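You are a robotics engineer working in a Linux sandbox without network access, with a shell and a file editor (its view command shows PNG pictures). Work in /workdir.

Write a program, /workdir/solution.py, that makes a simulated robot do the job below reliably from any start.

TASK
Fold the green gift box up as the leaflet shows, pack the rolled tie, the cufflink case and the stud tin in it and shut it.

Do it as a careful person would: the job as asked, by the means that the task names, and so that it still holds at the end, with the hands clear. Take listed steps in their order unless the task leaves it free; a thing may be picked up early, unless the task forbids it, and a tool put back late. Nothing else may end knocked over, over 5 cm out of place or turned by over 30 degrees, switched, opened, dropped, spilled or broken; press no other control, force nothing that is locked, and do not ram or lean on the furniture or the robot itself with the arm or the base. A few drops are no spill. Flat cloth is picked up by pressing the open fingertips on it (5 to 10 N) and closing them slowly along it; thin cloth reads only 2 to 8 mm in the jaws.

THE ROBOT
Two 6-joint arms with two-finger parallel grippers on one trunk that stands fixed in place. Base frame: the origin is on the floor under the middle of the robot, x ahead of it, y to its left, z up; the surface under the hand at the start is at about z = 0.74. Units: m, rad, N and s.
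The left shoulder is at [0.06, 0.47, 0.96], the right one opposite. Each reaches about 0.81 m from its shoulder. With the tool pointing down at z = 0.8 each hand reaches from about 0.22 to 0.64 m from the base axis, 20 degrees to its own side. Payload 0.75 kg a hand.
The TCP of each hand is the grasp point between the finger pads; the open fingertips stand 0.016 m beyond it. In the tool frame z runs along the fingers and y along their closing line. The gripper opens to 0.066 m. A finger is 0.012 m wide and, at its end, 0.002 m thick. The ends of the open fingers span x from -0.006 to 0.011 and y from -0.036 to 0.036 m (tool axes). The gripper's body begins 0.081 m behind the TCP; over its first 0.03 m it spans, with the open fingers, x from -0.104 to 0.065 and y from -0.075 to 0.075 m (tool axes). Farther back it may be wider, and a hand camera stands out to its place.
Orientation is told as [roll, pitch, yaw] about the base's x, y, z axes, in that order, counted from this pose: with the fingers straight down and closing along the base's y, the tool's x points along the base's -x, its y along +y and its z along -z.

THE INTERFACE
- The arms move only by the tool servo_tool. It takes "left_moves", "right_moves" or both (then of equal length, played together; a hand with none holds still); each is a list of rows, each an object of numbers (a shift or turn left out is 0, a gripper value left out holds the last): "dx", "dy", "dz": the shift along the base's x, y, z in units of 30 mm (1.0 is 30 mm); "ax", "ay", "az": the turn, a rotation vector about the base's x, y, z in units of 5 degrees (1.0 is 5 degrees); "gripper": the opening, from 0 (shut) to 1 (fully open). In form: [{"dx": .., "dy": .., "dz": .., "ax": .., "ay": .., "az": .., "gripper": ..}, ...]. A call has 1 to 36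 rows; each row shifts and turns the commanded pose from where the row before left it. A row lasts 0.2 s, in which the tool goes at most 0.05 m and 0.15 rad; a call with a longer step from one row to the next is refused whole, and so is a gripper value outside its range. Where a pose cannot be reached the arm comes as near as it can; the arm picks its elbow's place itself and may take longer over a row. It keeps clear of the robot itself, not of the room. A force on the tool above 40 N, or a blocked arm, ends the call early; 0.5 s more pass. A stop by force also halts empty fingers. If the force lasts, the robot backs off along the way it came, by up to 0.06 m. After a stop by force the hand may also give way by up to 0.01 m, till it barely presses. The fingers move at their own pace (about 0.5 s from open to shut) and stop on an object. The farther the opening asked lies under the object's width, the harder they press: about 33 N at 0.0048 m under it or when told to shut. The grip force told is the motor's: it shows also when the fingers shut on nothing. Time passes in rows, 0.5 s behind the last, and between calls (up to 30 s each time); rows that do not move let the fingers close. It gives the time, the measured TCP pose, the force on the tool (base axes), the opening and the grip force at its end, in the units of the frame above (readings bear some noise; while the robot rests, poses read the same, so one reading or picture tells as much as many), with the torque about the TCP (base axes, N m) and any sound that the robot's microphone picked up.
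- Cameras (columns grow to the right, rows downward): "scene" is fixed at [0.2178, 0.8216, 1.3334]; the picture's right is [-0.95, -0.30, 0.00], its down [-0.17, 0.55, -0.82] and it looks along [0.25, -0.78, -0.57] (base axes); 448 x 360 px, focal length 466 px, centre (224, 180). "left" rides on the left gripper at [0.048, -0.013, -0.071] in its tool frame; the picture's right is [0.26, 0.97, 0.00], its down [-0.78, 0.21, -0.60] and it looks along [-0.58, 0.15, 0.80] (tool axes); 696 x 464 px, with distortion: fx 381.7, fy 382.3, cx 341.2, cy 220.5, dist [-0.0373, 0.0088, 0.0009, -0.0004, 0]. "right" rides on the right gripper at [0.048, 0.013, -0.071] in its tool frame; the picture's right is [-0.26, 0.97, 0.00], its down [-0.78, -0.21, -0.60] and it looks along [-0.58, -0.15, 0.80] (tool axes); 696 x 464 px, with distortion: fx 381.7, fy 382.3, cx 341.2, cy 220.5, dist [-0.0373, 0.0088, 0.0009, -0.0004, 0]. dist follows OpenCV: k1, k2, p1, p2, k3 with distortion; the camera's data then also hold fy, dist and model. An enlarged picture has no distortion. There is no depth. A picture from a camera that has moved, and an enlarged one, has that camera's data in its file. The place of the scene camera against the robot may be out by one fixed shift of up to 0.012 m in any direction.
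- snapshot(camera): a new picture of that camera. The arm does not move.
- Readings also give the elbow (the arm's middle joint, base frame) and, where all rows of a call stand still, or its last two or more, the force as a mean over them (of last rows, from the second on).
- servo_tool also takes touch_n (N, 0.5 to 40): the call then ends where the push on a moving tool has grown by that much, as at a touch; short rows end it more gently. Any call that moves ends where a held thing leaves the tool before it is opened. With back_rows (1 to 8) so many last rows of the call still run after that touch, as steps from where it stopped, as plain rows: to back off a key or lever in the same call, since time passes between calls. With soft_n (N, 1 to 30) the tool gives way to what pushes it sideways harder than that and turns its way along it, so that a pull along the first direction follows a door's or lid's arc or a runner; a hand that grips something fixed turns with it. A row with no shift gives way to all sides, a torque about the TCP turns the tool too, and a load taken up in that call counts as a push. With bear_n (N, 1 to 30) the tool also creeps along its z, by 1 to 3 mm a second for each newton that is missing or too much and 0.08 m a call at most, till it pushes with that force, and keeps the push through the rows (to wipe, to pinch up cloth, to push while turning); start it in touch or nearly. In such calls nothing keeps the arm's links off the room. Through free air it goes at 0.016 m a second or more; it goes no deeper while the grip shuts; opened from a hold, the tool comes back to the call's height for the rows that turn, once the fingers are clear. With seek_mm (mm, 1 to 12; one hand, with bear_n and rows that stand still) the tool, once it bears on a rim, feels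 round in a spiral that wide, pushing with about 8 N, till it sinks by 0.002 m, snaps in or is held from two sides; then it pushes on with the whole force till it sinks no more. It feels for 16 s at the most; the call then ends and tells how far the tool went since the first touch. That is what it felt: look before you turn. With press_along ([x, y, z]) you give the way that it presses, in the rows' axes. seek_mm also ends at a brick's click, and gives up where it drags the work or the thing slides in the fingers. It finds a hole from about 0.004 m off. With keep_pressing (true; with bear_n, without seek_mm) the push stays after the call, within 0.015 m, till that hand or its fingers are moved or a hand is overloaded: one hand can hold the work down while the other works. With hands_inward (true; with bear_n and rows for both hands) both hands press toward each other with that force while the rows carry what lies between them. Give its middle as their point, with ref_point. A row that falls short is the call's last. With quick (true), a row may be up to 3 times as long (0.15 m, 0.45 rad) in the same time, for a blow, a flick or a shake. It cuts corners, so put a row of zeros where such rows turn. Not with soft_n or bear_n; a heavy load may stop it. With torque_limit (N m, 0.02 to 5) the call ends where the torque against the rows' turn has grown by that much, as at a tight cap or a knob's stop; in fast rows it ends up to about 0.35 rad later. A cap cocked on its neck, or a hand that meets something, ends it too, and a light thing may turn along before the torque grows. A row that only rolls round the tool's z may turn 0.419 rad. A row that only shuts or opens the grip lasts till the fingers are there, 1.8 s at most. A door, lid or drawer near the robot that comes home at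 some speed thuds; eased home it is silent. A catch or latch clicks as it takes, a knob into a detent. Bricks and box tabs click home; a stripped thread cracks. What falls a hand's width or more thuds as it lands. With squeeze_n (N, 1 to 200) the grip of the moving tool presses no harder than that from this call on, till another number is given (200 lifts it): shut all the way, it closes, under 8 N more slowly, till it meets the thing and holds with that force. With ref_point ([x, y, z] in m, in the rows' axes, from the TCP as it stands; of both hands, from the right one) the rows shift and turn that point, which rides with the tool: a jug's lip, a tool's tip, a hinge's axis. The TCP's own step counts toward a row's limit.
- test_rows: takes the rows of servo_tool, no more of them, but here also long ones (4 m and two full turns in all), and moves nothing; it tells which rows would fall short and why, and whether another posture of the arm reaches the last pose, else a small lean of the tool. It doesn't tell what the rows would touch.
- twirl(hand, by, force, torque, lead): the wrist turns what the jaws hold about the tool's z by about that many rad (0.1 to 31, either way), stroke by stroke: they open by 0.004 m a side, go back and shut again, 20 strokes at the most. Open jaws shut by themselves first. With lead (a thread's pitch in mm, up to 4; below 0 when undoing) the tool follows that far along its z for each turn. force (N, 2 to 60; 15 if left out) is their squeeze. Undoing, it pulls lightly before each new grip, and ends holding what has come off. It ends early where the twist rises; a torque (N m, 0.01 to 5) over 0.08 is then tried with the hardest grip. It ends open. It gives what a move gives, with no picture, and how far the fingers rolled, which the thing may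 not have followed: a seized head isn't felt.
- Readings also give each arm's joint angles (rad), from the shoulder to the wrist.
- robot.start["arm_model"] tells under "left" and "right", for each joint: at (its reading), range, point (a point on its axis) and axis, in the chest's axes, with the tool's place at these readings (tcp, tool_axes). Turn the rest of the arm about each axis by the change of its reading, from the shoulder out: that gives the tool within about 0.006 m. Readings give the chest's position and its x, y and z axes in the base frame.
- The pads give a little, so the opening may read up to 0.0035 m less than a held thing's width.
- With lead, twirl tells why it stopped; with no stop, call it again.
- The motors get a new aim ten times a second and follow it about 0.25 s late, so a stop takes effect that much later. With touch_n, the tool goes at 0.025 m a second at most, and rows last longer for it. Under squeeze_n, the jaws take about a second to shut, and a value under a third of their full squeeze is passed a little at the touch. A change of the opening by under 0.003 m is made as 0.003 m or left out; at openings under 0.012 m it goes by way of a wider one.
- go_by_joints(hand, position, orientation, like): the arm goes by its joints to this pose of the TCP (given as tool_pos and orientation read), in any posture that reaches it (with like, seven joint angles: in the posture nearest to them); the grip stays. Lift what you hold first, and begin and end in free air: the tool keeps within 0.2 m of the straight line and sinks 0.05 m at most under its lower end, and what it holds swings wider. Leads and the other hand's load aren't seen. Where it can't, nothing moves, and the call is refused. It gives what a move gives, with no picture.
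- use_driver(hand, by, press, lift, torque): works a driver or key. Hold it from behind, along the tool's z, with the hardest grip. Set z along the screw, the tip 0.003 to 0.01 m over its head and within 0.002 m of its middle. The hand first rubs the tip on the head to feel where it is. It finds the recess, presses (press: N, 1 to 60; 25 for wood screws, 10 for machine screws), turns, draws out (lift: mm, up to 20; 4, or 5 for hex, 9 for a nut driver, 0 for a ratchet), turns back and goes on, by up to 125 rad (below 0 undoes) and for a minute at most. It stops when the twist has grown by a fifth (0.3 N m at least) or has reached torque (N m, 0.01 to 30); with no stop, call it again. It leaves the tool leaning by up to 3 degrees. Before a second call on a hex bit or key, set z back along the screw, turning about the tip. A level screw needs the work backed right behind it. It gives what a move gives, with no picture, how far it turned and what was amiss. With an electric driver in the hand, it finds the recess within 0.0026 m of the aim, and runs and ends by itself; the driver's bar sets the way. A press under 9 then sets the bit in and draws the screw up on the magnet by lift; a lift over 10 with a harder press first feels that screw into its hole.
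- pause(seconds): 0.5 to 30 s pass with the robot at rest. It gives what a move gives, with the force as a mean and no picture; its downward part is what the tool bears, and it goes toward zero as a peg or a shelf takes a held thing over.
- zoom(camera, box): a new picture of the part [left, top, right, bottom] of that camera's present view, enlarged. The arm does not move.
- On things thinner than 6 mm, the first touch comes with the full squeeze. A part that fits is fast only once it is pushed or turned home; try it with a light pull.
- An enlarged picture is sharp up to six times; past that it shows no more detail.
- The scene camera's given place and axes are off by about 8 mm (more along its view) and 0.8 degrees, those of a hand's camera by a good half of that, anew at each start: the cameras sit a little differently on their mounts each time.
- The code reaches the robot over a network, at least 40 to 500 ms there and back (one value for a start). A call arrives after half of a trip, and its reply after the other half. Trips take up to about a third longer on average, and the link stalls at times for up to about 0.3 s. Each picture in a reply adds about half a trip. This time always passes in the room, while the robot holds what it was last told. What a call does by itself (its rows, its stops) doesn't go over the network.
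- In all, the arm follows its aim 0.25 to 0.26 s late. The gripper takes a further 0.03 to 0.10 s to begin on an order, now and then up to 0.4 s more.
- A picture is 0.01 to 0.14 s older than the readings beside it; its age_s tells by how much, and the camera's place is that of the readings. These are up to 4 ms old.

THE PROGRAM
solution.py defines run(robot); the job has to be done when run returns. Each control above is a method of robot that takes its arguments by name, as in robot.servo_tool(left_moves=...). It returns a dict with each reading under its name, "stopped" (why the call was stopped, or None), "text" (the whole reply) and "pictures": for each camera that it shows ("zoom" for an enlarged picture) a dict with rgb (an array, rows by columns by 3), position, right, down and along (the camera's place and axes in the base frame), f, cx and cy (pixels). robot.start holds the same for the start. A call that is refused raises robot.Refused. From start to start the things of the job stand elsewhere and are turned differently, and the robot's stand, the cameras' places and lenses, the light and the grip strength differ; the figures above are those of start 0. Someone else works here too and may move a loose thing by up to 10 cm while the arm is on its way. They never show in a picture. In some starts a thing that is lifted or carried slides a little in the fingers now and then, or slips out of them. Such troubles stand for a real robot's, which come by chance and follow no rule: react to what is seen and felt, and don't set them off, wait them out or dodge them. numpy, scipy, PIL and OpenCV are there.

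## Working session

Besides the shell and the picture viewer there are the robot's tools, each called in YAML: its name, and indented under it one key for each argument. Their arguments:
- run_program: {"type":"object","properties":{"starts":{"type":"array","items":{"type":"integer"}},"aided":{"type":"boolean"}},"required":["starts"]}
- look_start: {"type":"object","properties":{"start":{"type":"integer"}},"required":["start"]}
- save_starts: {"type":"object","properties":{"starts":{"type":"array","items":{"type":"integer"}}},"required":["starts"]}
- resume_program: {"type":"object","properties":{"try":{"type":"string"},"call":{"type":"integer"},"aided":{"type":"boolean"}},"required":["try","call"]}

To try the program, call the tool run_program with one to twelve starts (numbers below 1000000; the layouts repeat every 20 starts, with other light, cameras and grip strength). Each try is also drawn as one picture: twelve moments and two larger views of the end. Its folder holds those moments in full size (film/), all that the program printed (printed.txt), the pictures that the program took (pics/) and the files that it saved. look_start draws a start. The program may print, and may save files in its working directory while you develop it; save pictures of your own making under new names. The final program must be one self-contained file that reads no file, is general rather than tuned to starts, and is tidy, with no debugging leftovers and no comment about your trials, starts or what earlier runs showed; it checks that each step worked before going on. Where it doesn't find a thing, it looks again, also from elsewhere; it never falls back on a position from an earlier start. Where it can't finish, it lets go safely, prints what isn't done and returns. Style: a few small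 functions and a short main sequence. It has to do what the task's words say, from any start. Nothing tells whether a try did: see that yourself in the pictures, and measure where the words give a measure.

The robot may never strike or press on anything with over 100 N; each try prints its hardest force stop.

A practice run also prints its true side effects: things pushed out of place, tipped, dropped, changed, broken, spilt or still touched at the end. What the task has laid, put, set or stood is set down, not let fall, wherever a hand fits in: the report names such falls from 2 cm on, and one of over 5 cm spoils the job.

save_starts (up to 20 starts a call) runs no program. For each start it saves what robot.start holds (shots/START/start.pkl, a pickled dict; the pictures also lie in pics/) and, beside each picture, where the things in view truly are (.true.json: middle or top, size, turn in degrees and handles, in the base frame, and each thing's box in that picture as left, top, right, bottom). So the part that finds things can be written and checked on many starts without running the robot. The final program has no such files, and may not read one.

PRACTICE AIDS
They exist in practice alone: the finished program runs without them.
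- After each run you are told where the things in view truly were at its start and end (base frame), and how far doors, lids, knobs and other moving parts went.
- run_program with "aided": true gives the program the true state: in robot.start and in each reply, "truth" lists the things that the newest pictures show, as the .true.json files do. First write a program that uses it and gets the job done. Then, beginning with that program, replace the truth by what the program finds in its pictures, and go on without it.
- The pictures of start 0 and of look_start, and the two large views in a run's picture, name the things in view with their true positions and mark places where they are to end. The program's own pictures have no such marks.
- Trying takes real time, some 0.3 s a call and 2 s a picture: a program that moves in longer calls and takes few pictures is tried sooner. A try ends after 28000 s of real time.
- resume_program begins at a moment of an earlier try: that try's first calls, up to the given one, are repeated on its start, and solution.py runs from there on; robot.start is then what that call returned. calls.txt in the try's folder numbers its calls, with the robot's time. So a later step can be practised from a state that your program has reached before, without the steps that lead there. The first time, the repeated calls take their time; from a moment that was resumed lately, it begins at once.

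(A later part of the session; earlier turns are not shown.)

```bash
cd /workdir; cat dev/fold5.py dev/fold6.py; cat runs/063_start18/solution.py; cat dev/motion.py | tail -30; cat dev/show.sh; cat dev/tl.py; cat dev/clear.py
```

```text
"""aided physics development, fifth edition"""
from fold4 import *
import fold4
e2=lambda t:np.array([-np.cos(rad(t)),np.sin(rad(t))])
def linkage(al,wt,iw,d,Mf=0,Mt=0):
    h0=np.array([-81.5,1.5]); h1=h0+48.2*e2(al); h2=h1+6.8*e2(al+wt); P=h2+d*e2(al+wt+iw)+1.5*e2(al+wt+iw-90)
    arm=lambda h:np.array([P[1]-h[1],h[0]-P[0]])/1000
    return P,np.linalg.solve([arm(h0),arm(h1 if wt<95 else h2)],[Mf,Mt]) if Mt else np.zeros(2)
class Job(fold4.Job):
    def strip(s,S=12,verbose=False):
        a=s.right; out,H,axis,R0,g=s.edge('front',0,U); L=101.7; u,v,_=s.B.T
        def T(vv,z,phi=-3,w=66):
            R=turn(axis*rad(phi))@R0; return R,s.W(0,vv,z)-R@(0,w/2*g,TIP),w
        at=(0,33*g,TIP); E=lambda th,below=0,**k:T(-81.5-L*np.cos(rad(th))-1.5*np.sin(rad(th)),L*np.sin(rad(th))-below,**k)
        s.reach(a,*T(-190,8)); s.follow(a,[T(-190,0)],pace=2,push=-UP*8,at=at); s.ease(a); s.pin(s.left,(0,60),lean=35)
        for th in (19,45):
            s.follow(a,[T(-190,0)],pace=6,push=-UP*8,at=at); s.follow(a,[E(0)],pace=2,push=-UP*9+v*S,at=at); s.say(a,'pushed')
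            s.follow(a,[E(t) for t in np.linspace(0,th,5)[1:]],pace=4,push=v*S+UP*2,at=at); s.say(a,f'{th}')
            if th<30: s.follow(a,[T(-192,22)],pace=8); s.say(a,'back')
        if s.ang('front wall')<15: s.unpin(a); s.unpin(s.left); return False
        s.follow(a,[E(60,3,phi=-7),E(75,7,phi=-11),E(95,10,phi=-15)],pace=5,push=v*3,at=at); s.say(a,'top')
        s.follow(a,[E(60,8,phi=-25),T(-175,75,-32)],pace=9); s.say(a,'released'); return True
    def wrench(s):
        a=s.right; out,H,axis,R0,g=s.edge('front',0,U)
        def G(al,ab,w=5,depth=0):
            R=turn(axis*rad(ab-90))@R0; P=np.array([-81.5,1.5])+48.2*e2(al)+(4+depth)*e2(ab); return R,s.W(0,*P)-R@(0,0,TIP),w
        s.follow(a,[G(46,56,60,40),G(46,56,50),G(46,56)],pace=7); s.say(a,'straddled')
        for al,ab in ((22,85),(12,104)):
            s.follow(a,[G(al,ab)],pace=6,push=-UP*6); s.say(a,f'wrench {al} {ab}')
        s.snap('scene','',s.W(0,-70,40),35)
        s.follow(a,[G(22,70),G(24,66,30),G(24,66,40,60)],pace=8); s.note('wrenched')
    def tuck(s,steps,d=33,verbose=True,snaps=()):
        s.look(); a=s.right; u,v,_=s.B.T; R=tool(v)
        def state(al,wt,iw,Mf=0,Mt=0):
            P,F=linkage(al,wt,iw,d,Mf,Mt); w=np.clip(P[0]+90,12,60) if wt+iw>100 else 56
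            return (R,s.W(0,P[0]-w/2,P[1]+TIP),w),v*F[0]+UP*F[1]
        (R_,p,w),_=state(s.ang('front wall'),s.ang('wall top'),s.ang('inner wall'))
        s.reach(a,R_,p-v*16,w)
        for i,st in enumerate(steps):
            T,F=state(*st); ok=s.follow(a,[T],pace=4,push=F); s.say(a,f'{st} {(s.B.T@(T[1]-s.o)+[0,T[2]/2,-TIP])[1:]} {(s.B.T@F)[1:]}')
            if not ok: break
            if i in snaps: s.snap('scene','',s.W(0,-70,40),35)
        ok and s.clasp(a,0,squeeze_n=8); s.say(a,'squeezed'); s.snap('scene','',s.W(0,-70,40),35)
        s.clasp(a,50,squeeze_n=30); s.say(a,'opened'); s.unpin(a); s.unpin(s.left); s.note('rolled')
"""aided physics development, sixth edition"""
from fold5 import *
import fold5
class Job(fold5.Job):
    def carry(s,x,y,yaw):
        s.look(); a=s.right; u,v,_=s.B.T; R=tool(v); c=s.W(0,-77.5,34+TIP); s.reach(a,R,c,30); s.clasp(a,0,squeeze_n=10); s.say(a,'gripped')
        B=turn(UP*rad(yaw)); R=tool(B[:,1]); c=np.array([x,y,TABLE])+B@[0,-77.5,34+TIP]
        s.follow(a,[(R,c,0)],pace=10); s.say(a,'moved'); s.clasp(a,30,squeeze_n=30); s.unpin(a); s.look(); s.note('carried')
    def grab(s):
        s.look(); a=s.right; u,v,_=s.B.T; R=leaning(-v,20)@tool(v); R=tool(v); s.reach(a,R,s.W(0,-77.5,34+TIP),30); s.clasp(a,0,squeeze_n=12); s.say(a,'gripped')
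    def lid(s,bws,lids,S=5,verbose=True):
        a=s.left; s.look(); u,v,_=s.B.T; axis=np.cross(v,UP); R0=tool(v); R0=R0 if R0[:,0]@U<0 else tool(-v); g=np.sign(R0[:,1]@v); at=(0,33*g,TIP)
        def T(vv,z,phi=-3):
            R=turn(axis*rad(phi))@R0; return R,s.W(0,vv,z)-R@at,66
        e=lambda t:np.array([np.cos(rad(t)),np.sin(rad(t))])
        def E(bw,lid=0,below=4,back=0):
            P=np.array([81.5,1.5])+48*e(bw)+(154.8-back)*e(bw+lid)+1.5*e(bw+lid-90); return T(P[0],max(1,P[1]-below))
        s.reach(a,*T(294,2)); s.follow(a,[T(284,1)],pace=2,push=-v*S,at=at); s.say(a,'pushed')
        for bw in bws:
            s.follow(a,[E(bw,0,below=np.interp(bw,[0,45,90],[0,0,14]))],pace=6,push=-v*S*np.cos(rad(bw))**2+2.5*(UP*np.cos(rad(bw))-v*np.sin(rad(bw))),at=at); s.say(a,f'bw {bw}')
        s.snap('scene','',s.W(0,80,80),60)
        for l in lids:
            s.follow(a,[E(90,l,0,15)],pace=6,push=2.5*(-UP*np.sin(rad(l))-v*np.cos(rad(l))),at=at); s.say(a,f'lid {l}')
        s.follow(a,[E(90,0,0,15),E(70,0,0,15),E(45,0,0,15)],pace=10); R,p=a.pose(); s.follow(a,[(R,p+v*40,66)]); s.note('lid')
    def plough(s,sg,grip=0):
        a=s.left; s.look(); u,v,_=s.B.T; R=leaning(v,18)@tool(-u)
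        P=lambda d,vv,w,z=30:(R,s.W(sg*(91.5-d+w/2),vv,z)-R@[0,0,TIP],w)
        s.reach(a,*P(30,116,50)); s.follow(a,[P(30,95,50),P(24,46,40)],pace=6); s.say(a,'ploughed')
        s.follow(a,[P(12,44,14)],pace=6); s.clasp(a,grip,squeeze_n=15); s.say(a,'pinched')
        s.follow(a,[P(28,50,40),P(28,75,40,85)],pace=10,squeeze_n=30); s.note('ear')
    def hoist(s,angles):
        a=s.left; s.look(); u,v,_=s.B.T; axis=np.cross(v,UP); R0=leaning(v,25)@tool(u); H=s.W(0,81.5,1.5); c=s.W(84,188,24)
        def P(t,w):
            Q=turn(axis*rad(t)); return Q@R0,H+Q@(c-H)-Q@R0@[0,0,TIP],w
        R,p,_=P(0,30); s.reach(a,R,p-R[:,2]*30,30); s.follow(a,[P(0,30)]); s.clasp(a,0,squeeze_n=20); s.say(a,'pinched')
        for t in angles:
            s.follow(a,[P(t,0)],pace=6,push=np.interp(t,[0,15,45],[0,5,3])*(UP*np.cos(rad(t))-v*np.sin(rad(t)))); s.say(a,f'hoist {t}')
        s.snap('scene','',s.W(0,80,80),60)
        s.follow(a,[P(t/2,0)],pace=8); s.clasp(a,30); R,p=a.pose(); s.follow(a,[(R,p-R[:,2]*50,30)]); s.note('hoisted')
    def shut(s,bws,lids,S=4,bw=90):
        a=s.left; s.look(); u,v,_=s.B.T; axis=np.cross(v,UP); R0=tool(v); R0=R0 if R0[:,0]@U<0 else tool(-v); g=np.sign(R0[:,1]@v); at=(0,33*g,TIP)
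        def T(vv,z,phi=-3):
            R=turn(axis*rad(phi))@R0; return R,s.W(0,vv,z)-R@at,66
        e=lambda t:np.array([np.cos(rad(t)),np.sin(rad(t))])
        def E(bw,lid=0,below=4,back=0,out=0,phi=-3):
            P=np.array([81.5,1.5])+48*e(bw)+(154.8-back)*e(bw+lid)+1.5*e(bw+lid-90); return T(P[0]+out,max(1,P[1]-below),phi)
        b0=s.ang('back wall'); s.reach(a,*E(b0,0,8,out=14)); s.follow(a,[E(b0,0,8)],pace=2,push=-v*S,at=at); s.say(a,'pushed')
        for b in bws:
            s.follow(a,[E(b,0,below=np.interp(b,[0,45,90],[8,8,14]))],pace=6,push=-v*S*np.cos(rad(b))**2+2*(UP*np.cos(rad(b))-v*np.sin(rad(b))),at=at); s.say(a,f'bw {b}')
        for l in lids:
            if l==50: s.clasp(s.right,30); s.unpin(s.right); s.home(s.right)
            s.follow(a,[E(bw,l,0,np.interp(l,[0,45],[15,45]),phi=np.interp(l,[0,45],[-3,-15]))],pace=6,push=2.5*(-UP*np.sin(rad(l))-v*np.cos(rad(l))),at=at); s.say(a,f'lid {l}')
            if l in (30,60,80,90): s.snap('scene','',s.W(0,0,60),50)
    def backstop(s):
        a=s.right; s.look(); u,v,_=s.B.T; R=leaning(-v,35)@tool(-u); P=lambda vv:(R,s.W(0,vv,36)-R@[0,0,TIP],0)
        s.reach(a,*P(-96)); s.follow(a,[P(-87)],pace=3,squeeze_n=10); s.say(a,'backstop')
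    def over(s,stations,lean=35,snaps=()):
        a=s.left; u,v,_=s.B.T; R=leaning(v,lean)@tool(-u); e=lambda t:np.array([np.cos(rad(t)),np.sin(rad(t))])
        def E(bw,lid,r=130,off=0):
            t=bw+lid; H=np.array([81.5,1.5])+48*e(bw); corner=H+154.8*e(t)+1.5*e(t-90)
            if t<75: P=corner-25*e(90-lean)+13*e(-lean)
            else: P=H+r*e(t)+(1.5+5.5*abs(np.sin(rad(t-90+lean-90))))*e(t-90)
            return R,s.W(0,P[0]+off,P[1])-R@[0,0,TIP],0
        s.reach(a,*E(s.ang('back wall'),s.ang('lid'),off=14))
        for i,st in enumerate(stations):
            t=st[0]+st[1]; F=2.5*e(t+90); s.follow(a,[E(*st)],pace=6,push=v*F[0]+UP*F[1],squeeze_n=10); s.say(a,f'{st}')
            if i in snaps: s.snap('scene','',s.W(0,-10,60),50)
    def pinv(s,uv,z,lean,N=17):
        a=s.right; s.look(); u,v,_=s.B.T; R=leaning(-v,lean)@tool(v); p=s.W(*uv,z)-R@[0,0,TIP]
        s.reach(a,R,p+UP*8,0); s.follow(a,[(R,p,0)],pace=3,push=-UP*N,squeeze_n=10); s.ease(a); s.say(a,'pinned')

    def corner(s,bw,lid,lap,off=0,lean=35):
        u,v,_=s.B.T; R=leaning(v,lean)@tool(-u); e=lambda t:np.array([np.cos(rad(t)),np.sin(rad(t))]); t=bw+lid
        P=np.array([81.5,1.5])+48*e(bw)+153.3*e(t)-lap*e(90-lean)+(7+0.36*lap+off)*e(-lean)
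        return R,s.W(0,*P)-R@[0,0,TIP],0
    def face(s,bw,lid,r,lean=35):
        u,v,_=s.B.T; R=leaning(v,lean)@tool(-u); e=lambda t:np.array([np.cos(rad(t)),np.sin(rad(t))]); t=bw+lid
        P=np.array([81.5,1.5])+48*e(bw)+r*e(t)+(1.5+5.5*abs(np.cos(rad(t-90+lean))))*e(t-90)
        return R,s.W(0,*P)-R@[0,0,TIP],0
    def lift_lid(s):
        a=s.left; v=s.B[:,1]; bw,lid=s.ang('back wall'),s.ang('lid'); n=lambda t:UP*np.cos(rad(t))-v*np.sin(rad(t))
        R,p,_=s.corner(bw,lid,28); s.reach(a,R,p+v*60,0); s.follow(a,[(R,p+v*10,0)],pace=8); s.follow(a,[s.corner(bw,lid,28,-1)],pace=3,push=-v*2,squeeze_n=10); s.say(a,'touched')
        for k in np.linspace(0,1,6)[1:]:
            b,l=bw+(80-bw)*k,lid+(8-lid)*k; s.follow(a,[s.corner(b,l,28-12*k)],pace=6,push=2*n(b+l)); s.say(a,f'lift {b:.0f} {l:.0f}')
import sys,os; sys.path.insert(0,'/workdir/dev')
from fold6 import *
def run(robot):
    r=Job(robot); L,R=r.left,r.right; R.grip=R.width; L.grip=L.width
    R.grip=0; r.unpin(R); r.pinv((0,8),3,20,20)
    r.lift_lid(); u,v,_=r.B.T; r.follow(L,[r.corner(60,8,16),r.corner(35,5,10,25)],pace=10); r.note('raised'); r.unpin(R); r.home(R); r.home(L); print('calls',r.calls)
    r.pinv((0,-78.5),51,35,15); u,v,_=r.B.T
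    Qr=leaning(-v,30)@tool(v); F=lambda vv,z:(Qr,r.W(0,vv,z)-Qr@[0,0,TIP],0)
    r.lift_lid()
    for st in ((90,10,135),(90,25,118),(90,42,105)): r.follow(L,[r.face(*st)],pace=6); r.say(L,st)
    r.follow(R,[F(-85,60),F(-115,66)],pace=6); r.say(R,'aside')
    for st in ((90,55,100),(89,71,100)): r.follow(L,[r.face(*st)],pace=6); r.say(L,st)
    r.snap('scene','',r.W(0,-30,60),40)
    for p in ((-95,65),(-82,58),(-68,55)): r.follow(R,[F(*p)],pace=3); r.say(R,p)
    r.snap('scene','',r.W(0,-30,60),40)
    r.follow(L,[r.face(87,82,100)],pace=3,push=-UP*3); r.say(L,'80')
    r.follow(R,[F(-95,60),F(-120,110)],pace=6); r.say(R,'away')
    r.follow(L,[r.face(88,92,100)],pace=3,push=-UP*2); r.say(L,'90'); r.snap('scene','',r.W(0,-30,60),40)
    r.follow(L,[r.face(88,80,100)],pace=3); r.say(L,'up'); r.follow(L,[r.face(88,50,100)],pace=5); r.say(L,'up'); r.note('shut'); r.snap('scene','',r.W(0,-30,60),40)
    r.robot.pause(seconds=30); r.snap('scene','',r.W(0,-30,60),40); r.note('later')
    r.dump()
        """Moves the tool along straight lines through (R, p, opening) waypoints, pace mm a row,
        bearing with the force push (N) on the point at of the tool."""
        joints, grips, loads = [arm.goal], [arm.grip], [arm.load]
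        for R, p, grip in path:
            (R0, p0), grip0, load0 = arm.pose(joints[-1]), grips[-1], loads[-1]
            end = arm.solve(R, p, joints[-1])
            if end is None:
                raise Trouble('a pose is out of reach')
            _, _, points, axes = arm.chain(end + arm.offset)
            load = np.zeros(6) if push is None else np.cross(axes, p + R @ at - points) @ push / 1000 / STIFFNESS
            spin = turn_of(R @ R0.T)
            n = int(max(max(np.linalg.norm(p - p0), 100 * np.linalg.norm(spin), abs(grip - grip0) / 2) / pace, np.abs(load - load0).max() / 0.01)) + 1
            for k in np.arange(1, n + 1) / n:
                joints.append(arm.inverse(turn(spin * k) @ R0, p0 + (p - p0) * k, joints[-1] + arm.offset)[0] - arm.offset)
                grips.append(grip0 + (grip - grip0) * k)
                loads.append(load0 + (load - load0) * k)
        return self.play(arm, joints[1:], grips[1:], loads[1:], **options)

    def clasp(self, arm, grip, rows=4, **options):
        return self.play(arm, [arm.goal] * rows, [grip] * rows, [arm.load] * rows, **options)

    def ease(self, arm):
        """Leaves a push to the joints' friction, so that the motors bear only the push itself."""
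        arm.sense = np.zeros(6)
        return self.clasp(arm, arm.grip, rows=1)

    def swing(self, arm, q, grip=None):
        """Moves by the joints through free air."""
        n = int(np.abs(q - arm.goal).max() / 0.07) + 1
        return self.play(arm, np.linspace(arm.goal, q, n + 1)[1:], [arm.grip if grip is None else grip] * n)
cat /workdir/runs/$1*/out.txt | sed 's/stopped in row.*measured one/STOPPED/; s/tilt 0//; s/box \[\([0-9.-]*\), \([0-9.-]*\), 0.74[0-9]\]/[\1 \2]/; s/  */ /g' | sed "${2:-}" | cut -c1-${3:-220}
"""dev helpers for the estimator"""
import sys,pickle,time; sys.path.insert(0,'/workdir/dev'); import build
from final import *
from mont import montage
np.set_printoptions(precision=1,suppress=True,linewidth=190)
TRUE={'side-':'left side','side+':'right side','front ear-':'left front ear','front ear+':'right front ear','back ear-':'left back ear','back ear+':'right back ear','front':'front wall','top':'wall top','inner':'inner wall','back':'back wall','lid':'lid','wing-':'left lid wing','wing+':'right lid wing','flap':'lid flap'}
def tdict(t): return {x['name'].replace('green gift box','').strip() or 'box':x for x in t or []}
def overlay(s,ph,reach=3):
    im=np.clip(ph.rgb*210,0,255).astype(np.uint8).copy(); v=s.view(ph,s.state)
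    ids,px,n,ridge=expected_edges(ph,*v,np.arange(len(RIM_PANEL))); f=find_edges(ph,*v,reach)
    for i,p,r in zip(ids,px,ridge): cv2.circle(im,(int(round(p[0])),int(round(p[1]))),1,((0,255,255) if r else (255,255,0)) if i in f[0] else (255,0,0),-1)
    return im
"""dev: clearances of the hands (point clouds)"""
import numpy as np
from scipy.spatial import cKDTree
from card import PANELS, NAMES, panel_frames, SLABS
def box(x0,x1,y0,y1,s0,s1,d=7):
    g=[np.linspace(a,b,int(abs(b-a)/d)+2) for a,b in ((x0,x1),(y0,y1),(16-s0,16-s1))]
    P=np.stack(np.meshgrid(*g),-1).reshape(-1,3); return P[((P==P.min(0))|(P==P.max(0))).any(1)]
BODY={'rail':box(-20,20,-75,75,90,112),'cam':box(20,65,-22,22,90,110),'d405':box(-104,-50,-21,21,113,147),'body':box(-35,35,-35,35,112,230,10)}
def cloud(w,s0=0):
    F=[]
    for s in np.arange(s0,88,6.):
        k=min(s,68)/68
        for x in np.linspace(-5.5-21.5*k,5.5+24.5*k,5):
            for y in (w/2+5*(s>62),w/2+1.5+23*min(s,55)/55): F+=[(x,y,16-s),(x,-y,16-s)]
    parts={'finger':np.array(F),**BODY}
    return np.vstack(list(parts.values())),np.concatenate([[k]*len(v) for k,v in parts.items()])
def card_gap(P,angles,skip=()):
    fr=panel_frames([angles.get(n,0) for n in NAMES]); best=(1e9,'',0)
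    for n,(N,off) in zip(NAMES,SLABS):
        if n in skip: continue
        R,t=fr[n]; d=(((P-t)@R)@N.T-off).max(1); i=d.argmin()
        if d[i]<best[0]: best=(d[i],n,i)
    return best
def report(poses,o,B,angles,skip=()):
    """poses: side -> (R,p,w)"""
    out={}; W={}
    for side,(R,p,w) in poses.items():
        P,L=cloud(w,42); P=P@R.T+p; W[side]=P,L
        d,n,i=card_gap((P-o)@B,angles,skip); out[side[0]+'-card']=(d,f'{L[i]}/{n}')
        d=np.maximum(P[:,0]-180,P[:,2]-833); i=d.argmin(); out[side[0]+'-plate']=(d[i],L[i])
        foot=np.where(P[:,1]>-95,np.minimum(488+0.21*(P[:,1]+85),np.where(P[:,1]>50,512-0.05*(P[:,1]-60),1e3)),1e3)
        d=foot+0.6*(P[:,2]-740)-P[:,0]; i=d.argmin(); out[side[0]+'-leaf']=(d[i],L[i])
    d,j=cKDTree(W['left'][0]).query(W['right'][0]); i=d.argmin(); out['hands']=(d[i],f"{W['left'][1][j[i]]}/{W['right'][1][i]}")
    return out
```

```bash
cd /workdir; cat dev/xp.py dev/fold4.py; cat dev/lay.py; python3 dev/lay.py
```

```text
"""helpers for physics experiments (aided, start 18)"""
import sys, pickle; sys.path.insert(0,'/workdir/dev')
from motion import *
from lib0 import truth, tr
np.set_printoptions(precision=1, suppress=True, linewidth=170)
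LOG=[]
class X(Rig):
    def __init__(s, robot):
        robot.start.setdefault('arm_model', pickle.load(open('/workdir/shots/18/start.pkl','rb'))['arm_model'])
        super().__init__(robot)
        s.left.offset=np.radians([-0.1,-0.1,0.21,0.4,-0.26,1.21]); s.right.offset=np.radians([1.17,0.17,-0.09,-2.98,-0.3,-1.72])
        s.sc=pickle.load(open('/workdir/shots/18/start.pkl','rb'))['pictures']['scene']
        s.frame()
    def frame(s):
        b=truth(s.reply)['box']; s.B=turn(UP*np.radians(b['yaw'])); s.o=np.array([b['centre'][0]*1000,b['centre'][1]*1000,740])
    def W(s,*p): return s.o+s.B@np.array(p,float)
    def tips(s,arm):
        R,p=arm.pose(); return [s.B.T@(p+R@[0,k*arm.width/2,TIP]-s.o) for k in (-1,1)]
    def say(s,arm,tag):
        print(tag,*s.tips(arm),'w %.1f g %.0f'%(arm.width,s.reply[arm.side+'_grip_force']),'F',s.B.T@arm.force,s.reply['stopped'] or '','|',tr(s.reply), ' '.join(l for l in s.reply['text'].split('\n') if 'ound' in l or 'click' in l))
    def snap(s,cam,tag='',at=None,w=40):
        if at is None: r=s.robot.snapshot(camera=cam); pic=r['pictures'][cam]
        else:
            p=s.sc; d=at/1000-p['position']; c=np.array([p['cx']+p['f']*d@p['right']/(d@p['along']),p['cy']+p['f']*d@p['down']/(d@p['along'])])
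            x0=int(np.clip(c[0]-w*1.245,0,448-2.49*w)); y0=int(np.clip(c[1]-w,0,360-2*w)); r=s.robot.zoom(camera=cam,box=[x0,y0,int(x0+2.49*w),y0+2*w]); pic=r['pictures']['zoom']
        s.reply['truth']=r.get('truth'); LOG.append(dict(cam=cam,pic=pic,tag=tag,truth=r.get('truth'),q={a.side:a.q for a in s.arms},w={a.side:a.width for a in s.arms}))
    def dump(s): pickle.dump(LOG,open('log.pkl','wb'))
def tool(closing, pointing=-UP):
    z=np.array(pointing,float); z/=np.linalg.norm(z); y=np.array(closing,float); y-=z*(y@z); y/=np.linalg.norm(y); return np.c_[np.cross(y,z),y,z]
def zoom(s,cam,box,tag=''):
    r=s.robot.zoom(camera=cam,box=box); s.reply['truth']=r.get('truth'); LOG.append(dict(cam=cam,pic=r['pictures']['zoom'],tag=tag))
X.zoom=zoom
import builtins
OUT=open('out.txt','w')
def print(*a): builtins.print(*a,file=OUT,flush=True)
KNOWN={}
def ang(s,name):
    KNOWN.update({k:t['now'] for k,t in truth(s.reply).items() if 'now' in t}); return KNOWN.get(name,0.)
X.ang=ang
from card import PANELS, NAMES, panel_frames
TRUE={'side-':'left side','side+':'right side','fear-':'left front ear','fear+':'right front ear','bear-':'left back ear','bear+':'right back ear','front':'front wall','top':'wall top','inner':'inner wall','back':'back wall','lid':'lid','wing-':'left lid wing','wing+':'right lid wing','flap':'lid flap'}
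def angles(s,**over):
    A={n:s.ang(TRUE[n]) if n in TRUE else 0. for n in NAMES}; A.update({k.replace('P','+').replace('M','-'):v for k,v in over.items()}); return A
def spot(s,name,p,A):
    R,t=panel_frames([A[n] for n in NAMES])[name]; return s.o+s.B@(R@np.array(p,float)+t), s.B@R
def best(s,arm,R,p):
    """nearest posture for R or its half turn"""
    out=[]
    for F in (np.eye(3),np.diag([-1.,-1,1])):
        for d in (0,3,-3):
            seed=arm.q.copy(); seed[5]=np.clip(seed[5]+d,-3,3); q=arm.solve(R@F,p,seed)
            if q is not None: out.append((np.abs(q-arm.q).max(),R@F,q))
    return min(out,key=lambda t:t[0])[1:]
def goto(s,arm,R,p,grip):
    for d in (0,3,-3):
        seed=arm.q.copy(); seed[5]=np.clip(seed[5]+d,-3,3); q=arm.solve(R,p,seed)
        if q is not None: return s.swing(arm,q,grip)
    raise Trouble('reach %s'%p)
def hold(s,h,uv,closing,lean_to,lean,N=20,w=66,z=3):
    Rh=tool(closing,-UP*np.cos(np.radians(lean))-lean_to*np.sin(np.radians(lean))); z+=5.5*np.sin(np.radians(lean))
    HP=lambda dz:(Rh,s.W(*uv,z+dz)-Rh@[0,0,TIP],w)
    s.goto(h,*HP(70)); s.follow(h,[HP(5)]); s.follow(h,[HP(0)],pace=3,push=-UP*N); s.say(h,'hold'); s.ease(h); s.say(h,'eased')
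def rise(s,arm,dz=70,grip=None):
    R,p=arm.pose(); g=arm.grip if grip is None else grip; s.follow(arm,[(R,p,arm.grip)],pace=3); s.follow(arm,[(R,p+UP*dz,g)],pace=10)
def lift(s,a,name,uv,out,L,strokes,flip=1,lean=0,Fy=9,extra=7,verbose=False):
    H=s.W(*uv,0); axis=np.cross(out,UP)
    R=turn(out*np.radians(lean))@turn(axis*np.radians(-3))@tool(out*flip); f=np.sign(R[:,1]@out); at=(0,33*f,TIP)
    P=lambda a_,z:(R,H+out*a_+UP*z-R@at,66)
    s.goto(a,*P(L+7,70))
    for ths in strokes:
        rest=s.ang(TRUE[name]); gap=0.8*L*np.sin(np.radians(rest))
        s.follow(a,[P(L+7,3)]); s.follow(a,[P(L+5,0)],pace=2,push=-UP*3,at=at)
        s.follow(a,[P(L,0)],pace=2,push=-UP*2-out*12,at=at)
        for th in ths:
            t=np.radians(th); F=min(Fy,Fy/21*(th-rest)); tang=-out*np.sin(t)+UP*np.cos(t)
            S=min(14,F/np.sin(t)) if th>30 else 14
            push=-out*S+UP*(1.2*F-S*np.sin(t))/np.cos(t) if th<55 else tang*(F*0.6+np.interp(th,[130,150],[0,extra]))
            below=np.interp(th,[30,90],[gap,9])
            A=L*np.cos(t)+1.5*np.sin(t) if th<=90 else (L-9)*np.cos(t)+1.5
            s.follow(a,[P(A,L*np.sin(t)-below if th<=90 else (L-9)*np.sin(t)+1.5-1.5*np.cos(t))],pace=3,push=push,at=at)
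            if verbose: s.say(a,f'arc {th}')
        s.say(a,f'end {th}')
        if th<90: s.follow(a,[P(L+8,L*np.sin(t)-below-4)],pace=5)
        else: s.follow(a,[P(-0.6*L,L*0.9),P(0,L+8),P(15,L+15)],pace=6)
        s.say(a,'back')
X.angles,X.spot,X.best,X.goto,X.hold,X.rise,X.lift=angles,spot,best,goto,hold,rise,lift

def play(s,*a,**k):
    ok=Rig.play(s,*a,**k)
    if not ok and not k.get('touch_n'): s.say(a[0],'STOP'); s.dump(); raise Trouble(s.reply['stopped'])
    return ok
X.play=play

def ear(s,a,name,R,to=165,verbose=False):
    sg=1 if name[-1]=='+' else -1; vv=-116 if name[0]=='f' else 111; A=s.angles()
    def E(al,z=0):
        p,Q=s.spot(name,(sg*137.5,vv,0),{**A,name:al}); n=-Q[:,2]*[1,1,0]; n/=np.linalg.norm(n)
        return R,p+n*8+UP*(z-18+TIP),0
    s.goto(a,*E(-20,50)); s.follow(a,[E(-20)])
    s.follow(a,[E(x) for x in np.linspace(-20,to,14)[1:]],pace=6); s.say(a,f'ear {name}')
    s.follow(a,[E(to-25,12),E(to-40,50)],pace=6); s.say(a,'   off')
X.ear=ear
def shove(r,h,vc,side,along,N=18,mu=0.7,lean=20,gain=1.0,w=66):
    """press at (0,vc), move it by side (along u) and along (v), turning about the natural pivot"""
    r.frame(); u,v,_=r.B.T; sg=1 if h is r.left else -1
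    psi=-side*(vc-65)/((vc-65)**2+167**2)*gain
    r.hold(h,(0,vc),u,v*sg,lean,N=N,w=w)
    R0,p0=h.pose(h.goal); c=r.W(0,vc,0); d=u*side+v*along; way=d/np.linalg.norm(d)
    o0,y0=r.o,np.arctan2(u[1],u[0])
    for k in (0,1):
        Q=turn(UP*psi*k); r.follow(h,[(Q@R0,c+d*k+Q@(p0-c),w)],pace=8,push=-UP*N+way*mu*N)
    r.say(h,'dragged'); r.follow(h,[(Q@R0,c+d*k+Q@(p0-c),w)],pace=6,push=-UP*N); r.rise(h,50); r.frame()
    print('  asked',d[:2],np.degrees(psi).round(1),'got',(r.W(0,vc,0)-c)[:2],np.degrees(np.arctan2(r.B[1,0],r.B[0,0])-y0).round(1))
X.shove=shove
"""aided physics development, fourth edition"""
from fold3 import *
import fold3
class Job(fold3.Job):
    def strip(s,a,name,L,facing,pin,to=95,lean=35,S=11,verbose=False):
        out,H,axis,R0,g=s.edge(name,0,facing); R=turn(axis*rad(-3))@R0; at=(0,33*g,TIP); T=lambda a_,z:(R,H+out*a_+UP*z-R@at,66)
        s.reach(a,*T(L+7,8)); s.follow(a,[T(L+7,0)],pace=2,push=-UP*7,at=at); s.ease(a); s.pin(s.other(a),pin,lean=lean)
        s.follow(a,[T(L,0)],pace=2,push=-UP*6-out*S,at=at); s.say(a,'pushed')
        E=lambda th:T(L*np.cos(rad(th))+1.5*np.sin(rad(th)),L*np.sin(rad(th))-np.interp(th,[45,90],[0,9]))
        s.follow(a,[E(t) for t in (10,20,30,45)],pace=4,push=-out*S+UP*2,at=at); s.say(a,'45')
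        s.follow(a,[E(t) for t in (60,75,90,to)],pace=5,push=-out*S*0.4,at=at); s.say(a,'top')
        s.follow(a,[T(0.5*L,L*0.8),T(L*0.95,L*0.6),T(L*0.95,L*1.1)],pace=9); s.note(name)
    def roll(s,verbose=True):
        s.look(); a=s.right; u,v,_=s.B.T; R=tool(v)
        T=lambda vv,z,w=46:(R,s.W(0,vv-w/2,z+TIP),w)
        rest=s.ang('front wall')+s.ang('wall top')/2; E=lambda th:T(-81.5-101.7*np.cos(rad(th))-8,101.7*np.sin(rad(th))-13)
        R_,p,w=E(rest); s.reach(a,R_,p-v*12,w)
        s.follow(a,[E(t) for t in np.linspace(rest,90,4)],pace=6,push=v*2); s.say(a,'upright')
        for b in (15,30,45,60,75,90):
            t=rad(b); F=np.interp(b,[15,30,90],[8,11,6]); s.follow(a,[T(-78+39*np.sin(t)-3*np.cos(t),51.2+39*np.cos(t))],pace=4,push=F*(v*np.cos(t)-UP*np.sin(t))); s.say(a,f'over {b}')
            if b in (45,90): s.snap('scene','',s.W(0,-70,40),45)
        for c in (15,30,45,60,75,90):
            t=rad(c); vv=-74.7+32*np.cos(t)+1.5*np.sin(t); s.follow(a,[T(vv,49.7-32*np.sin(t)+1.5*np.cos(t),max(9,vv+85))],pace=4,push=-UP*np.interp(c,[15,30,75],[10,10,0])); s.say(a,f'down {c}')
            if c in (45,90): s.snap('scene','',s.W(0,-70,40),45)
        s.clasp(a,0,squeeze_n=20); s.say(a,'squeezed')
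        s.clasp(a,30); s.unpin(a); s.unpin(s.left); s.note('rolled')
    def tuck(s,steps,d=33,verbose=True,snaps=()):
        s.look(); a=s.right; u,v,_=s.B.T; R=tool(v); e=lambda t:np.array([-np.cos(rad(t)),np.sin(rad(t))]); h0=np.array([-81.5,1.5])
        def state(al,tot,Mf,Mt):
            h1=h0+48.2*e(al); h2=h1+6.8*e(al+tot/2); P=h2+d*e(al+tot)+1.5*e(al+tot-90)
            arm=lambda h:np.array([P[1]-h[1],h[0]-P[0]])/1000
            F=np.linalg.solve([arm(h0),arm((h1+h2)/2)],[Mf,Mt]); w=np.clip(P[0]+88,10,60) if tot>100 else 56
            return (R,s.W(0,P[0]-w/2,P[1]+TIP),w),v*F[0]+UP*F[1]
        al,tot=s.ang('front wall'),s.ang('wall top')+s.ang('inner wall'); (R_,p,w),_=state(al,tot,0,0)
        s.reach(a,R_,p-v*16,w); s.pin(s.left,(0,60),lean=35)
        for i,st in enumerate(steps):
            T,F=state(*st); s.follow(a,[T],pace=4,push=F); s.say(a,f'{st} {s.B.T@(T[1]-s.o)+[0,T[2]/2,-TIP]} {s.B.T@F}')
            if i in snaps: s.snap('scene','',s.W(0,-70,40),35)
        s.clasp(a,0,squeeze_n=20); s.say(a,'squeezed'); print(s.reply['text'][-300:]); s.snap('scene','',s.W(0,-70,40),35)
        s.clasp(a,30); s.unpin(a); s.unpin(s.left); s.note('rolled')
import sys, json, pickle, numpy as np, cv2
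sys.path.insert(0,'dev')
from card import PANELS
from top import topview
from mont import montage
def things(s):
    T={}
    for c in ['scene','left','right']:
        for t in json.load(open(f'shots/{s}/pics/000_{c}.true.json'))['things']: T[t['name']]=t
    return T
if __name__=='__main__':
    P=np.load('dev/true_poses.npy'); ims=[]; res=0.003
    px=lambda x,y:(int((0.6-y)/res),int((0.85-x)/res))
    for s in range(20):
        S=pickle.load(open(f'shots/{s}/start.pkl','rb')); im=topview(S['pictures']['scene'],0.74,res).copy(); T=things(s)
        a=P[s][2]; R=np.array([[np.cos(a),-np.sin(a)],[np.sin(a),np.cos(a)]])
        for p in PANELS.values():
            cv2.polylines(im,[np.array([px(*(R@np.array(q)/1000+P[s][:2])) for q in p[3]])],True,(255,0,255),1)
        for n,c in (('rolled tie',(255,0,0)),('cufflink case',(0,0,255)),('stud tin',(255,200,0))):
            if n in T: cv2.circle(im,px(*T[n]['centre'][:2]),9,c,2)
        if 'box leaflet' in T:
            t=T['box leaflet']; cv2.polylines(im,[cv2.boxPoints((px(*t['centre'][:2]),(t['size'][1]/res,t['size'][0]/res),-t['yaw'])).astype(int)],True,(0,255,255),1)
        cv2.line(im,px(.18,.6),px(.18,-.6),(255,255,255),1)
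        for x in (.3,.4,.5,.6):
            for y in (-.2,0,.2,.4): cv2.circle(im,px(x,y),1,(255,0,0),-1)
        ims.append(im[20:260,:360])
        print(s,np.round(P[s][:2],2),round(np.degrees(a)),[T[n]['centre'][:2] if n in T else None for n in ('rolled tie','cufflink case','stud tin')],(T['box leaflet']['centre'][:2],T['box leaflet']['yaw']) if 'box leaflet' in T else None)
    montage(ims,5,'/tmp/a.png')
0 [0.41 0.11] 32 [[0.506, -0.207], [0.592, -0.12], [0.28, -0.07]] None
1 [0.32 0.14] -2 [[0.449, -0.098], [0.366, -0.155], [0.349, -0.07]] None
2 [0.44 0.26] -19 [[0.414, -0.131], [0.419, -0.04], [0.318, 0.026]] None
3 [0.3  0.19] 1 [[0.569, -0.054], [0.326, -0.167], [0.325, -0.07]] ([0.602, 0.266], -87.0)
4 [0.44 0.04] 6 [[0.623, -0.142], [0.602, -0.234], [0.436, -0.218]] None
5 [0.31 0.11] 1 [[0.408, -0.127], [0.324, -0.125], [0.499, 0.069]] None
6 [0.47 0.12] -1 [[0.324, -0.146], [0.642, -0.108], [0.308, -0.042]] None
7 [0.31 0.13] 23 [None, [0.369, -0.104], [0.291, -0.112]] None
8 [0.26 0.2 ] -16 [[0.433, -0.012], [0.282, -0.244], [0.274, -0.05]] ([0.673, 0.247], -82.0)
9 [0.46 0.11] -7 [[0.639, -0.176], [0.596, -0.091], [0.397, -0.125]] None
10 [0.29 0.05] 15 [[0.419, -0.175], [0.298, -0.247], [0.474, -0.268]] ([0.662, 0.074], -104.0)
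11 [0.26 0.07] -1 [[0.438, -0.127], [0.336, -0.206], [0.425, -0.255]] ([0.626, 0.1], -102.0)
12 [0.43 0.25] -34 [[0.535, -0.144], [0.521, 0.031], [0.383, -0.005]] None
13 [0.37 0.2 ] -5 [[0.296, -0.081], [0.533, -0.142], [0.428, -0.067]] None
14 [0.41 0.2 ] 12 [[0.4, -0.277], [0.321, -0.09], [0.525, -0.029]] None
15 [0.36 0.12] -4 [[0.285, -0.236], [0.443, -0.204], [0.591, -0.056]] None
16 [0.44 0.07] 25 [[0.393, -0.344], [0.594, -0.264], [0.505, -0.241]] None
17 [0.42 0.06] -27 [[0.582, -0.137], [0.634, -0.302], [0.429, -0.207]] None
18 [0.39 0.01] -13 [[0.572, -0.323], [0.317, -0.36], [0.565, -0.128]] None
19 [ 0.46 -0.01] 13 [[0.535, -0.237], [0.411, -0.302], [0.282, -0.234]] None
```

```bash
cd /workdir; for r in 044 046 048 049 050 051 052 053 054 057 062; do echo "#### $r"; cat runs/${r}_start*/solution.py | tail -n +3 | cut -c1-330; done; cat solution.py
```

```text
#### 044
def run(robot):
    r=Job(robot); L,R=r.left,r.right
    r.bring(350,0,0); r.home(L)
    r.strip(R,'front',101.7,U,(0,60),verbose=True)
    r.snap('scene','',r.W(0,-70,40),45)
    r.roll()
    r.home(R); r.home(L); r.snap('scene','',r.W(0,0,0),70)
    r.dump()
#### 046
def run(robot):
    r=Job(robot); L,R=r.left,r.right
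    r.home(L)
    for i in range(3):
        r.nick(R,'inner',0,46.7,U,f=14,roll=34); r.note('nicked')
        r.strip(R,'front',101.7,U,(0,60),to=105)
        if r.ang('front wall')>15: r.roll(); break
        r.unpin(L); r.home(L)
    r.home(R); r.home(L); r.snap('scene','',r.W(0,0,0),70)
    r.dump()
#### 048
def run(robot):
    r=Job(robot); L,R=r.left,r.right
    r.home(L)
    for i in range(3):
        if r.strip(): break
        r.home(L)
    r.tuck([(72,38,3,.08,.03),(82,50,6,.15,.2),(85,65,10,.18,.33),(86,80,10,.18,.3),(89,92,10,.2,.3),(90,97,20,.2,.42),(90,97,35,.2,.38),(90,95,50,.2,.33),(90,95,68,.2,.28)],snaps=(2,4,6,8))
    r.home(R); r.home(L); r.snap('scene','',r.W(0,0,0),50)
    r.dump()
#### 049
def run(robot):
    r=Job(robot); L,R=r.left,r.right
    r.home(L)
    for i in range(3):
        if r.strip(): break
        r.home(L)
    r.wrench()
    r.tuck([(50,62,2,.08,.03),(70,68,3,.15,.08),(84,75,4,.18,.1),(87,85,6,.2,.15),(89,93,12,.2,.3),(90,97,22,.2,.42),(90,97,35,.2,.38),(90,95,50,.2,.33),(90,95,68,.2,.28)],snaps=(2,4,6,8))
    r.home(R); r.home(L); r.snap('scene','',r.W(0,0,0),50)
    r.dump()
#### 050
def run(robot):
    r=Job(robot); L,R=r.left,r.right
    r.home(L)
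    for i in range(3):
        if r.strip(): break
        r.home(L)
    r.wrench()
    press=[(87,62,6,.2,.18),(88,78,8,.2,.27)]
    r.tuck([(50,42,2,.1,.05),(70,46,3,.17,.08),(86,50,4,.2,.1)]+press+[(86,50,4,.2,.1)]+press+[(89,90,12,.2,.3),(90,97,22,.2,.42),(90,97,35,.2,.38),(90,95,50,.2,.33),(90,95,68,.2,.28)],snaps=(2,4,8,12))
    r.home(R); r.home(L); r.snap('scene','',r.W(0,0,0),50)
    r.dump()
#### 051
def run(robot):
    r=Job(robot); L,R=r.left,r.right; v=r.B[:,1]; R.grip=R.width; L.grip=0
    r.say(R,'start')
    r.follow(R,[(tool(v),r.W(0,-75,14+TIP),R.width)],pace=4); r.say(R,'placed')
    for f in (10,14,18,24,32):
        R.grip=0; r.follow(R,[(tool(v),r.W(0,-78,14+TIP),0)],pace=0.5,squeeze_n=f); r.clasp(R,0); r.say(R,f'squeezed {f}'); print([l for l in r.reply['text'].split('\n') if 'lick' in l or 'ound' in l], [k for k in r.reply if 'sound' in k])
        if R.width<11: break
    r.snap('scene','',r.W(0,-70,40),35)
    r.clasp(R,50); r.say(R,'opened'); r.unpin(R); r.unpin(L)
    r.home(R); r.home(L); r.note('end'); r.snap('scene','',r.W(0,0,0),50)
    r.dump()
#### 052
def run(robot):
    r=Job(robot); L,R=r.left,r.right; u,v,_=r.B.T; R.grip=R.width; L.grip=0
    Q=tool(-u); P=lambda z:(Q,r.W(0,-77.5,z+TIP),0)
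    r.reach(R,*P(62))
    for f in (6,11,16,20):
        r.follow(R,[P(51)],pace=2,push=-UP*f); r.say(R,f'press {f}'); print(r.reply['text'].split('\n')[0][:200], [k for k in r.reply if not k.startswith(('left','right','chest'))])
    r.unpin(R); r.say(R,'off')
    r.home(R); r.note('end'); r.snap('scene','',r.W(0,0,0),50)
    r.dump()
#### 053
def run(robot):
    r=Job(robot); L,R=r.left,r.right; u,v,_=r.B.T; R.grip=R.width; L.grip=0
    Q=leaning(v,15)@tool(u); r.reach(L,Q,r.W(35,-5,50),66); r.zoom('left',[190,120,490,320]); r.reach(L,Q,r.W(0,100,150),66); r.home(L)
    Q=tool(v); P=lambda z,w:(Q,r.W(0,-78,z+TIP),w)
    r.reach(R,*P(12,30))
    def sounds(): return [l for l in r.reply['text'].split('\n') if 'lick' in l or 'ound' in l]
    for f in (18,30,12,8,5,3):
        r.clasp(R,0,squeeze_n=f); r.say(R,f'squeeze {f} {sounds()}')
    r.follow(R,[P(8,0)],pace=2,push=-UP*12); r.say(R,f'down {sounds()}')
    r.clasp(R,30); r.say(R,'open'); r.unpin(R); r.home(R); r.frame()
    Q=leaning(v,15)@tool(u); r.reach(L,Q,r.W(35,-5,50),66); r.zoom('left',[190,120,490,320]); r.reach(L,Q,r.W(0,100,150),66); r.home(L)
    r.note('end')
    r.dump()
#### 054
def run(robot):
    r=Job(robot); L,R=r.left,r.right; u,v,_=r.B.T; R.grip=R.width; L.grip=L.width
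    Q=tool(v); P=lambda z,w:(Q,r.W(0,-77.5,z+TIP),w)
    r.reach(R,*P(58,0))
    for N in (12,24):
        r.follow(R,[P(50,0)],pace=2,push=-UP*N,squeeze_n=10); r.say(R,f'press {N}')
    print(r.reply['text'][-300:])
    r.unpin(R); r.note('pressed')
    r.carry(378,-80,0); r.home(R)
    for name,along,Lg,facing,pin in (('wing+',245,39.9,V,(-10,160)),('wing-',245,39.9,V,(20,160)),('flap',0,39.4,U,(0,160))):
        for i in range(3):
            if r.ang(TRUE[name])<3: r.nick(L,name,225 if name!='flap' else 0,Lg,facing,f=14)
        r.note('nicked')
        if r.ang(TRUE[name])>=3: r.sweep(L,name,along,Lg,172,facing,pin,lean=30,S=11,extra=9,verbose=True)
        r.home(R); print('calls',r.calls)
    r.home(L); r.note('end')
    r.dump()
#### 057
def run(robot):
    r=Job(robot); L,R=r.left,r.right; u,v,_=r.B.T; R.grip=R.width; L.grip=L.width
    r.carry(335,-10,0); r.pin(R,(0,-15),lean=20)
    r.plough(1); r.plough(-1); r.unpin(R); r.home(L)
    r.look(); r.pin(R,(10,25),lean=35)
    r.hoist((10,20,30,40,50))
    r.snap('scene','',r.W(0,80,80),60)
    r.unpin(R); r.home(R); r.home(L); r.note('end')
    r.dump()
#### 062
def run(robot):
    r=Job(robot); L,R=r.left,r.right; R.grip=R.width; L.grip=L.width
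    r.nick(L,'flap',0,39.4,U,f=14); r.sweep(L,'flap',0,39.4,105,U,(0,160),lean=30,S=11); r.home(L)
    r.carry(340,-10,0); r.pinv((0,-15),3,22,15)
    r.plough(1); r.plough(-1); r.unpin(R); r.home(L)
    r.pinv((0,8),3,20,20); r.hoist((25,55))
    r.lift_lid(); u,v,_=r.B.T; r.follow(L,[r.corner(60,8,16),r.corner(35,5,10,25)],pace=10); r.note('raised'); r.unpin(R); r.home(R); r.home(L); print('calls',r.calls)
    r.pinv((0,-78.5),51,35,15); u,v,_=r.B.T
    Qr=leaning(-v,30)@tool(v); F=lambda vv,z:(Qr,r.W(0,vv,z)-Qr@[0,0,TIP],0)
    r.lift_lid()
    for st in ((90,10,135),(90,25,118),(90,42,105)): r.follow(L,[r.face(*st)],pace=6); r.say(L,st)
    r.follow(R,[F(-85,60),F(-115,66)],pace=6); r.say(R,'aside')
    for st in ((90,55,100),(89,71,100)): r.follow(L,[r.face(*st)],pace=6); r.say(L,st)
    r.snap('scene','',r.W(0,-30,60),40)
    for p in ((-95,65),(-82,58),(-68,55)): r.follow(R,[F(*p)],pace=3); r.say(R,p)
    r.snap('scene','',r.W(0,-30,60),40)
    r.follow(L,[r.face(87,82,100)],pace=3,push=-UP*3); r.say(L,'80')
    r.follow(R,[F(-95,60),F(-120,110)],pace=6); r.say(R,'away')
    r.follow(L,[r.face(88,92,100)],pace=3,push=-UP*2); r.say(L,'90'); r.snap('scene','',r.W(0,-30,60),40)
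    r.follow(L,[r.face(88,80,100)],pace=3); r.say(L,'up'); r.follow(L,[r.face(88,50,100)],pace=5); r.say(L,'up'); r.note('shut'); r.snap('scene','',r.W(0,-30,60),40)
    r.robot.pause(seconds=30); r.snap('scene','',r.W(0,-30,60),40); r.note('later')
    r.dump()
import sys,os; sys.path.insert(0,'/workdir/dev')
from fold6 import *
def gaze(r,arm,target,az,lean,dist):
    sg=1 if arm is r.left else -1
    way=np.array([np.cos(rad(az)),np.sin(rad(az)),0])
    R=leaning(-way,lean)@turn(UP*rad(az))@DOWN
    d=unit([-0.385,0.1*sg,0.95]); p=target-R@(d*dist+[48,-13*sg,-71])
    try: r.goto(arm,R,p,66)
    except Trouble as e: print('skip',az,lean,dist); return
    r.snap(arm.side,f'{arm.side} {az} {lean} {dist}'); print(arm.side,az,lean,dist,p,tr(r.reply))
def run(robot):
    r=Job(robot); L,R=r.left,r.right; R.grip=R.width; L.grip=L.width
    for a in (L,R): r.unpin(a); r.home(a)
    r.look()
    for a,sg in ((L,1),(R,-1)):
        for az,lean,dist,vc in ((-70,15,400,20),(-70,0,300,0),(-45,20,300,0),(-90,25,300,0),(0,5,330,0),(-70,0,400,130*(sg>0))):
            gaze(r,a,r.W(0,vc,20),az*sg,lean,dist)
        r.home(a)
    r.dump()
```

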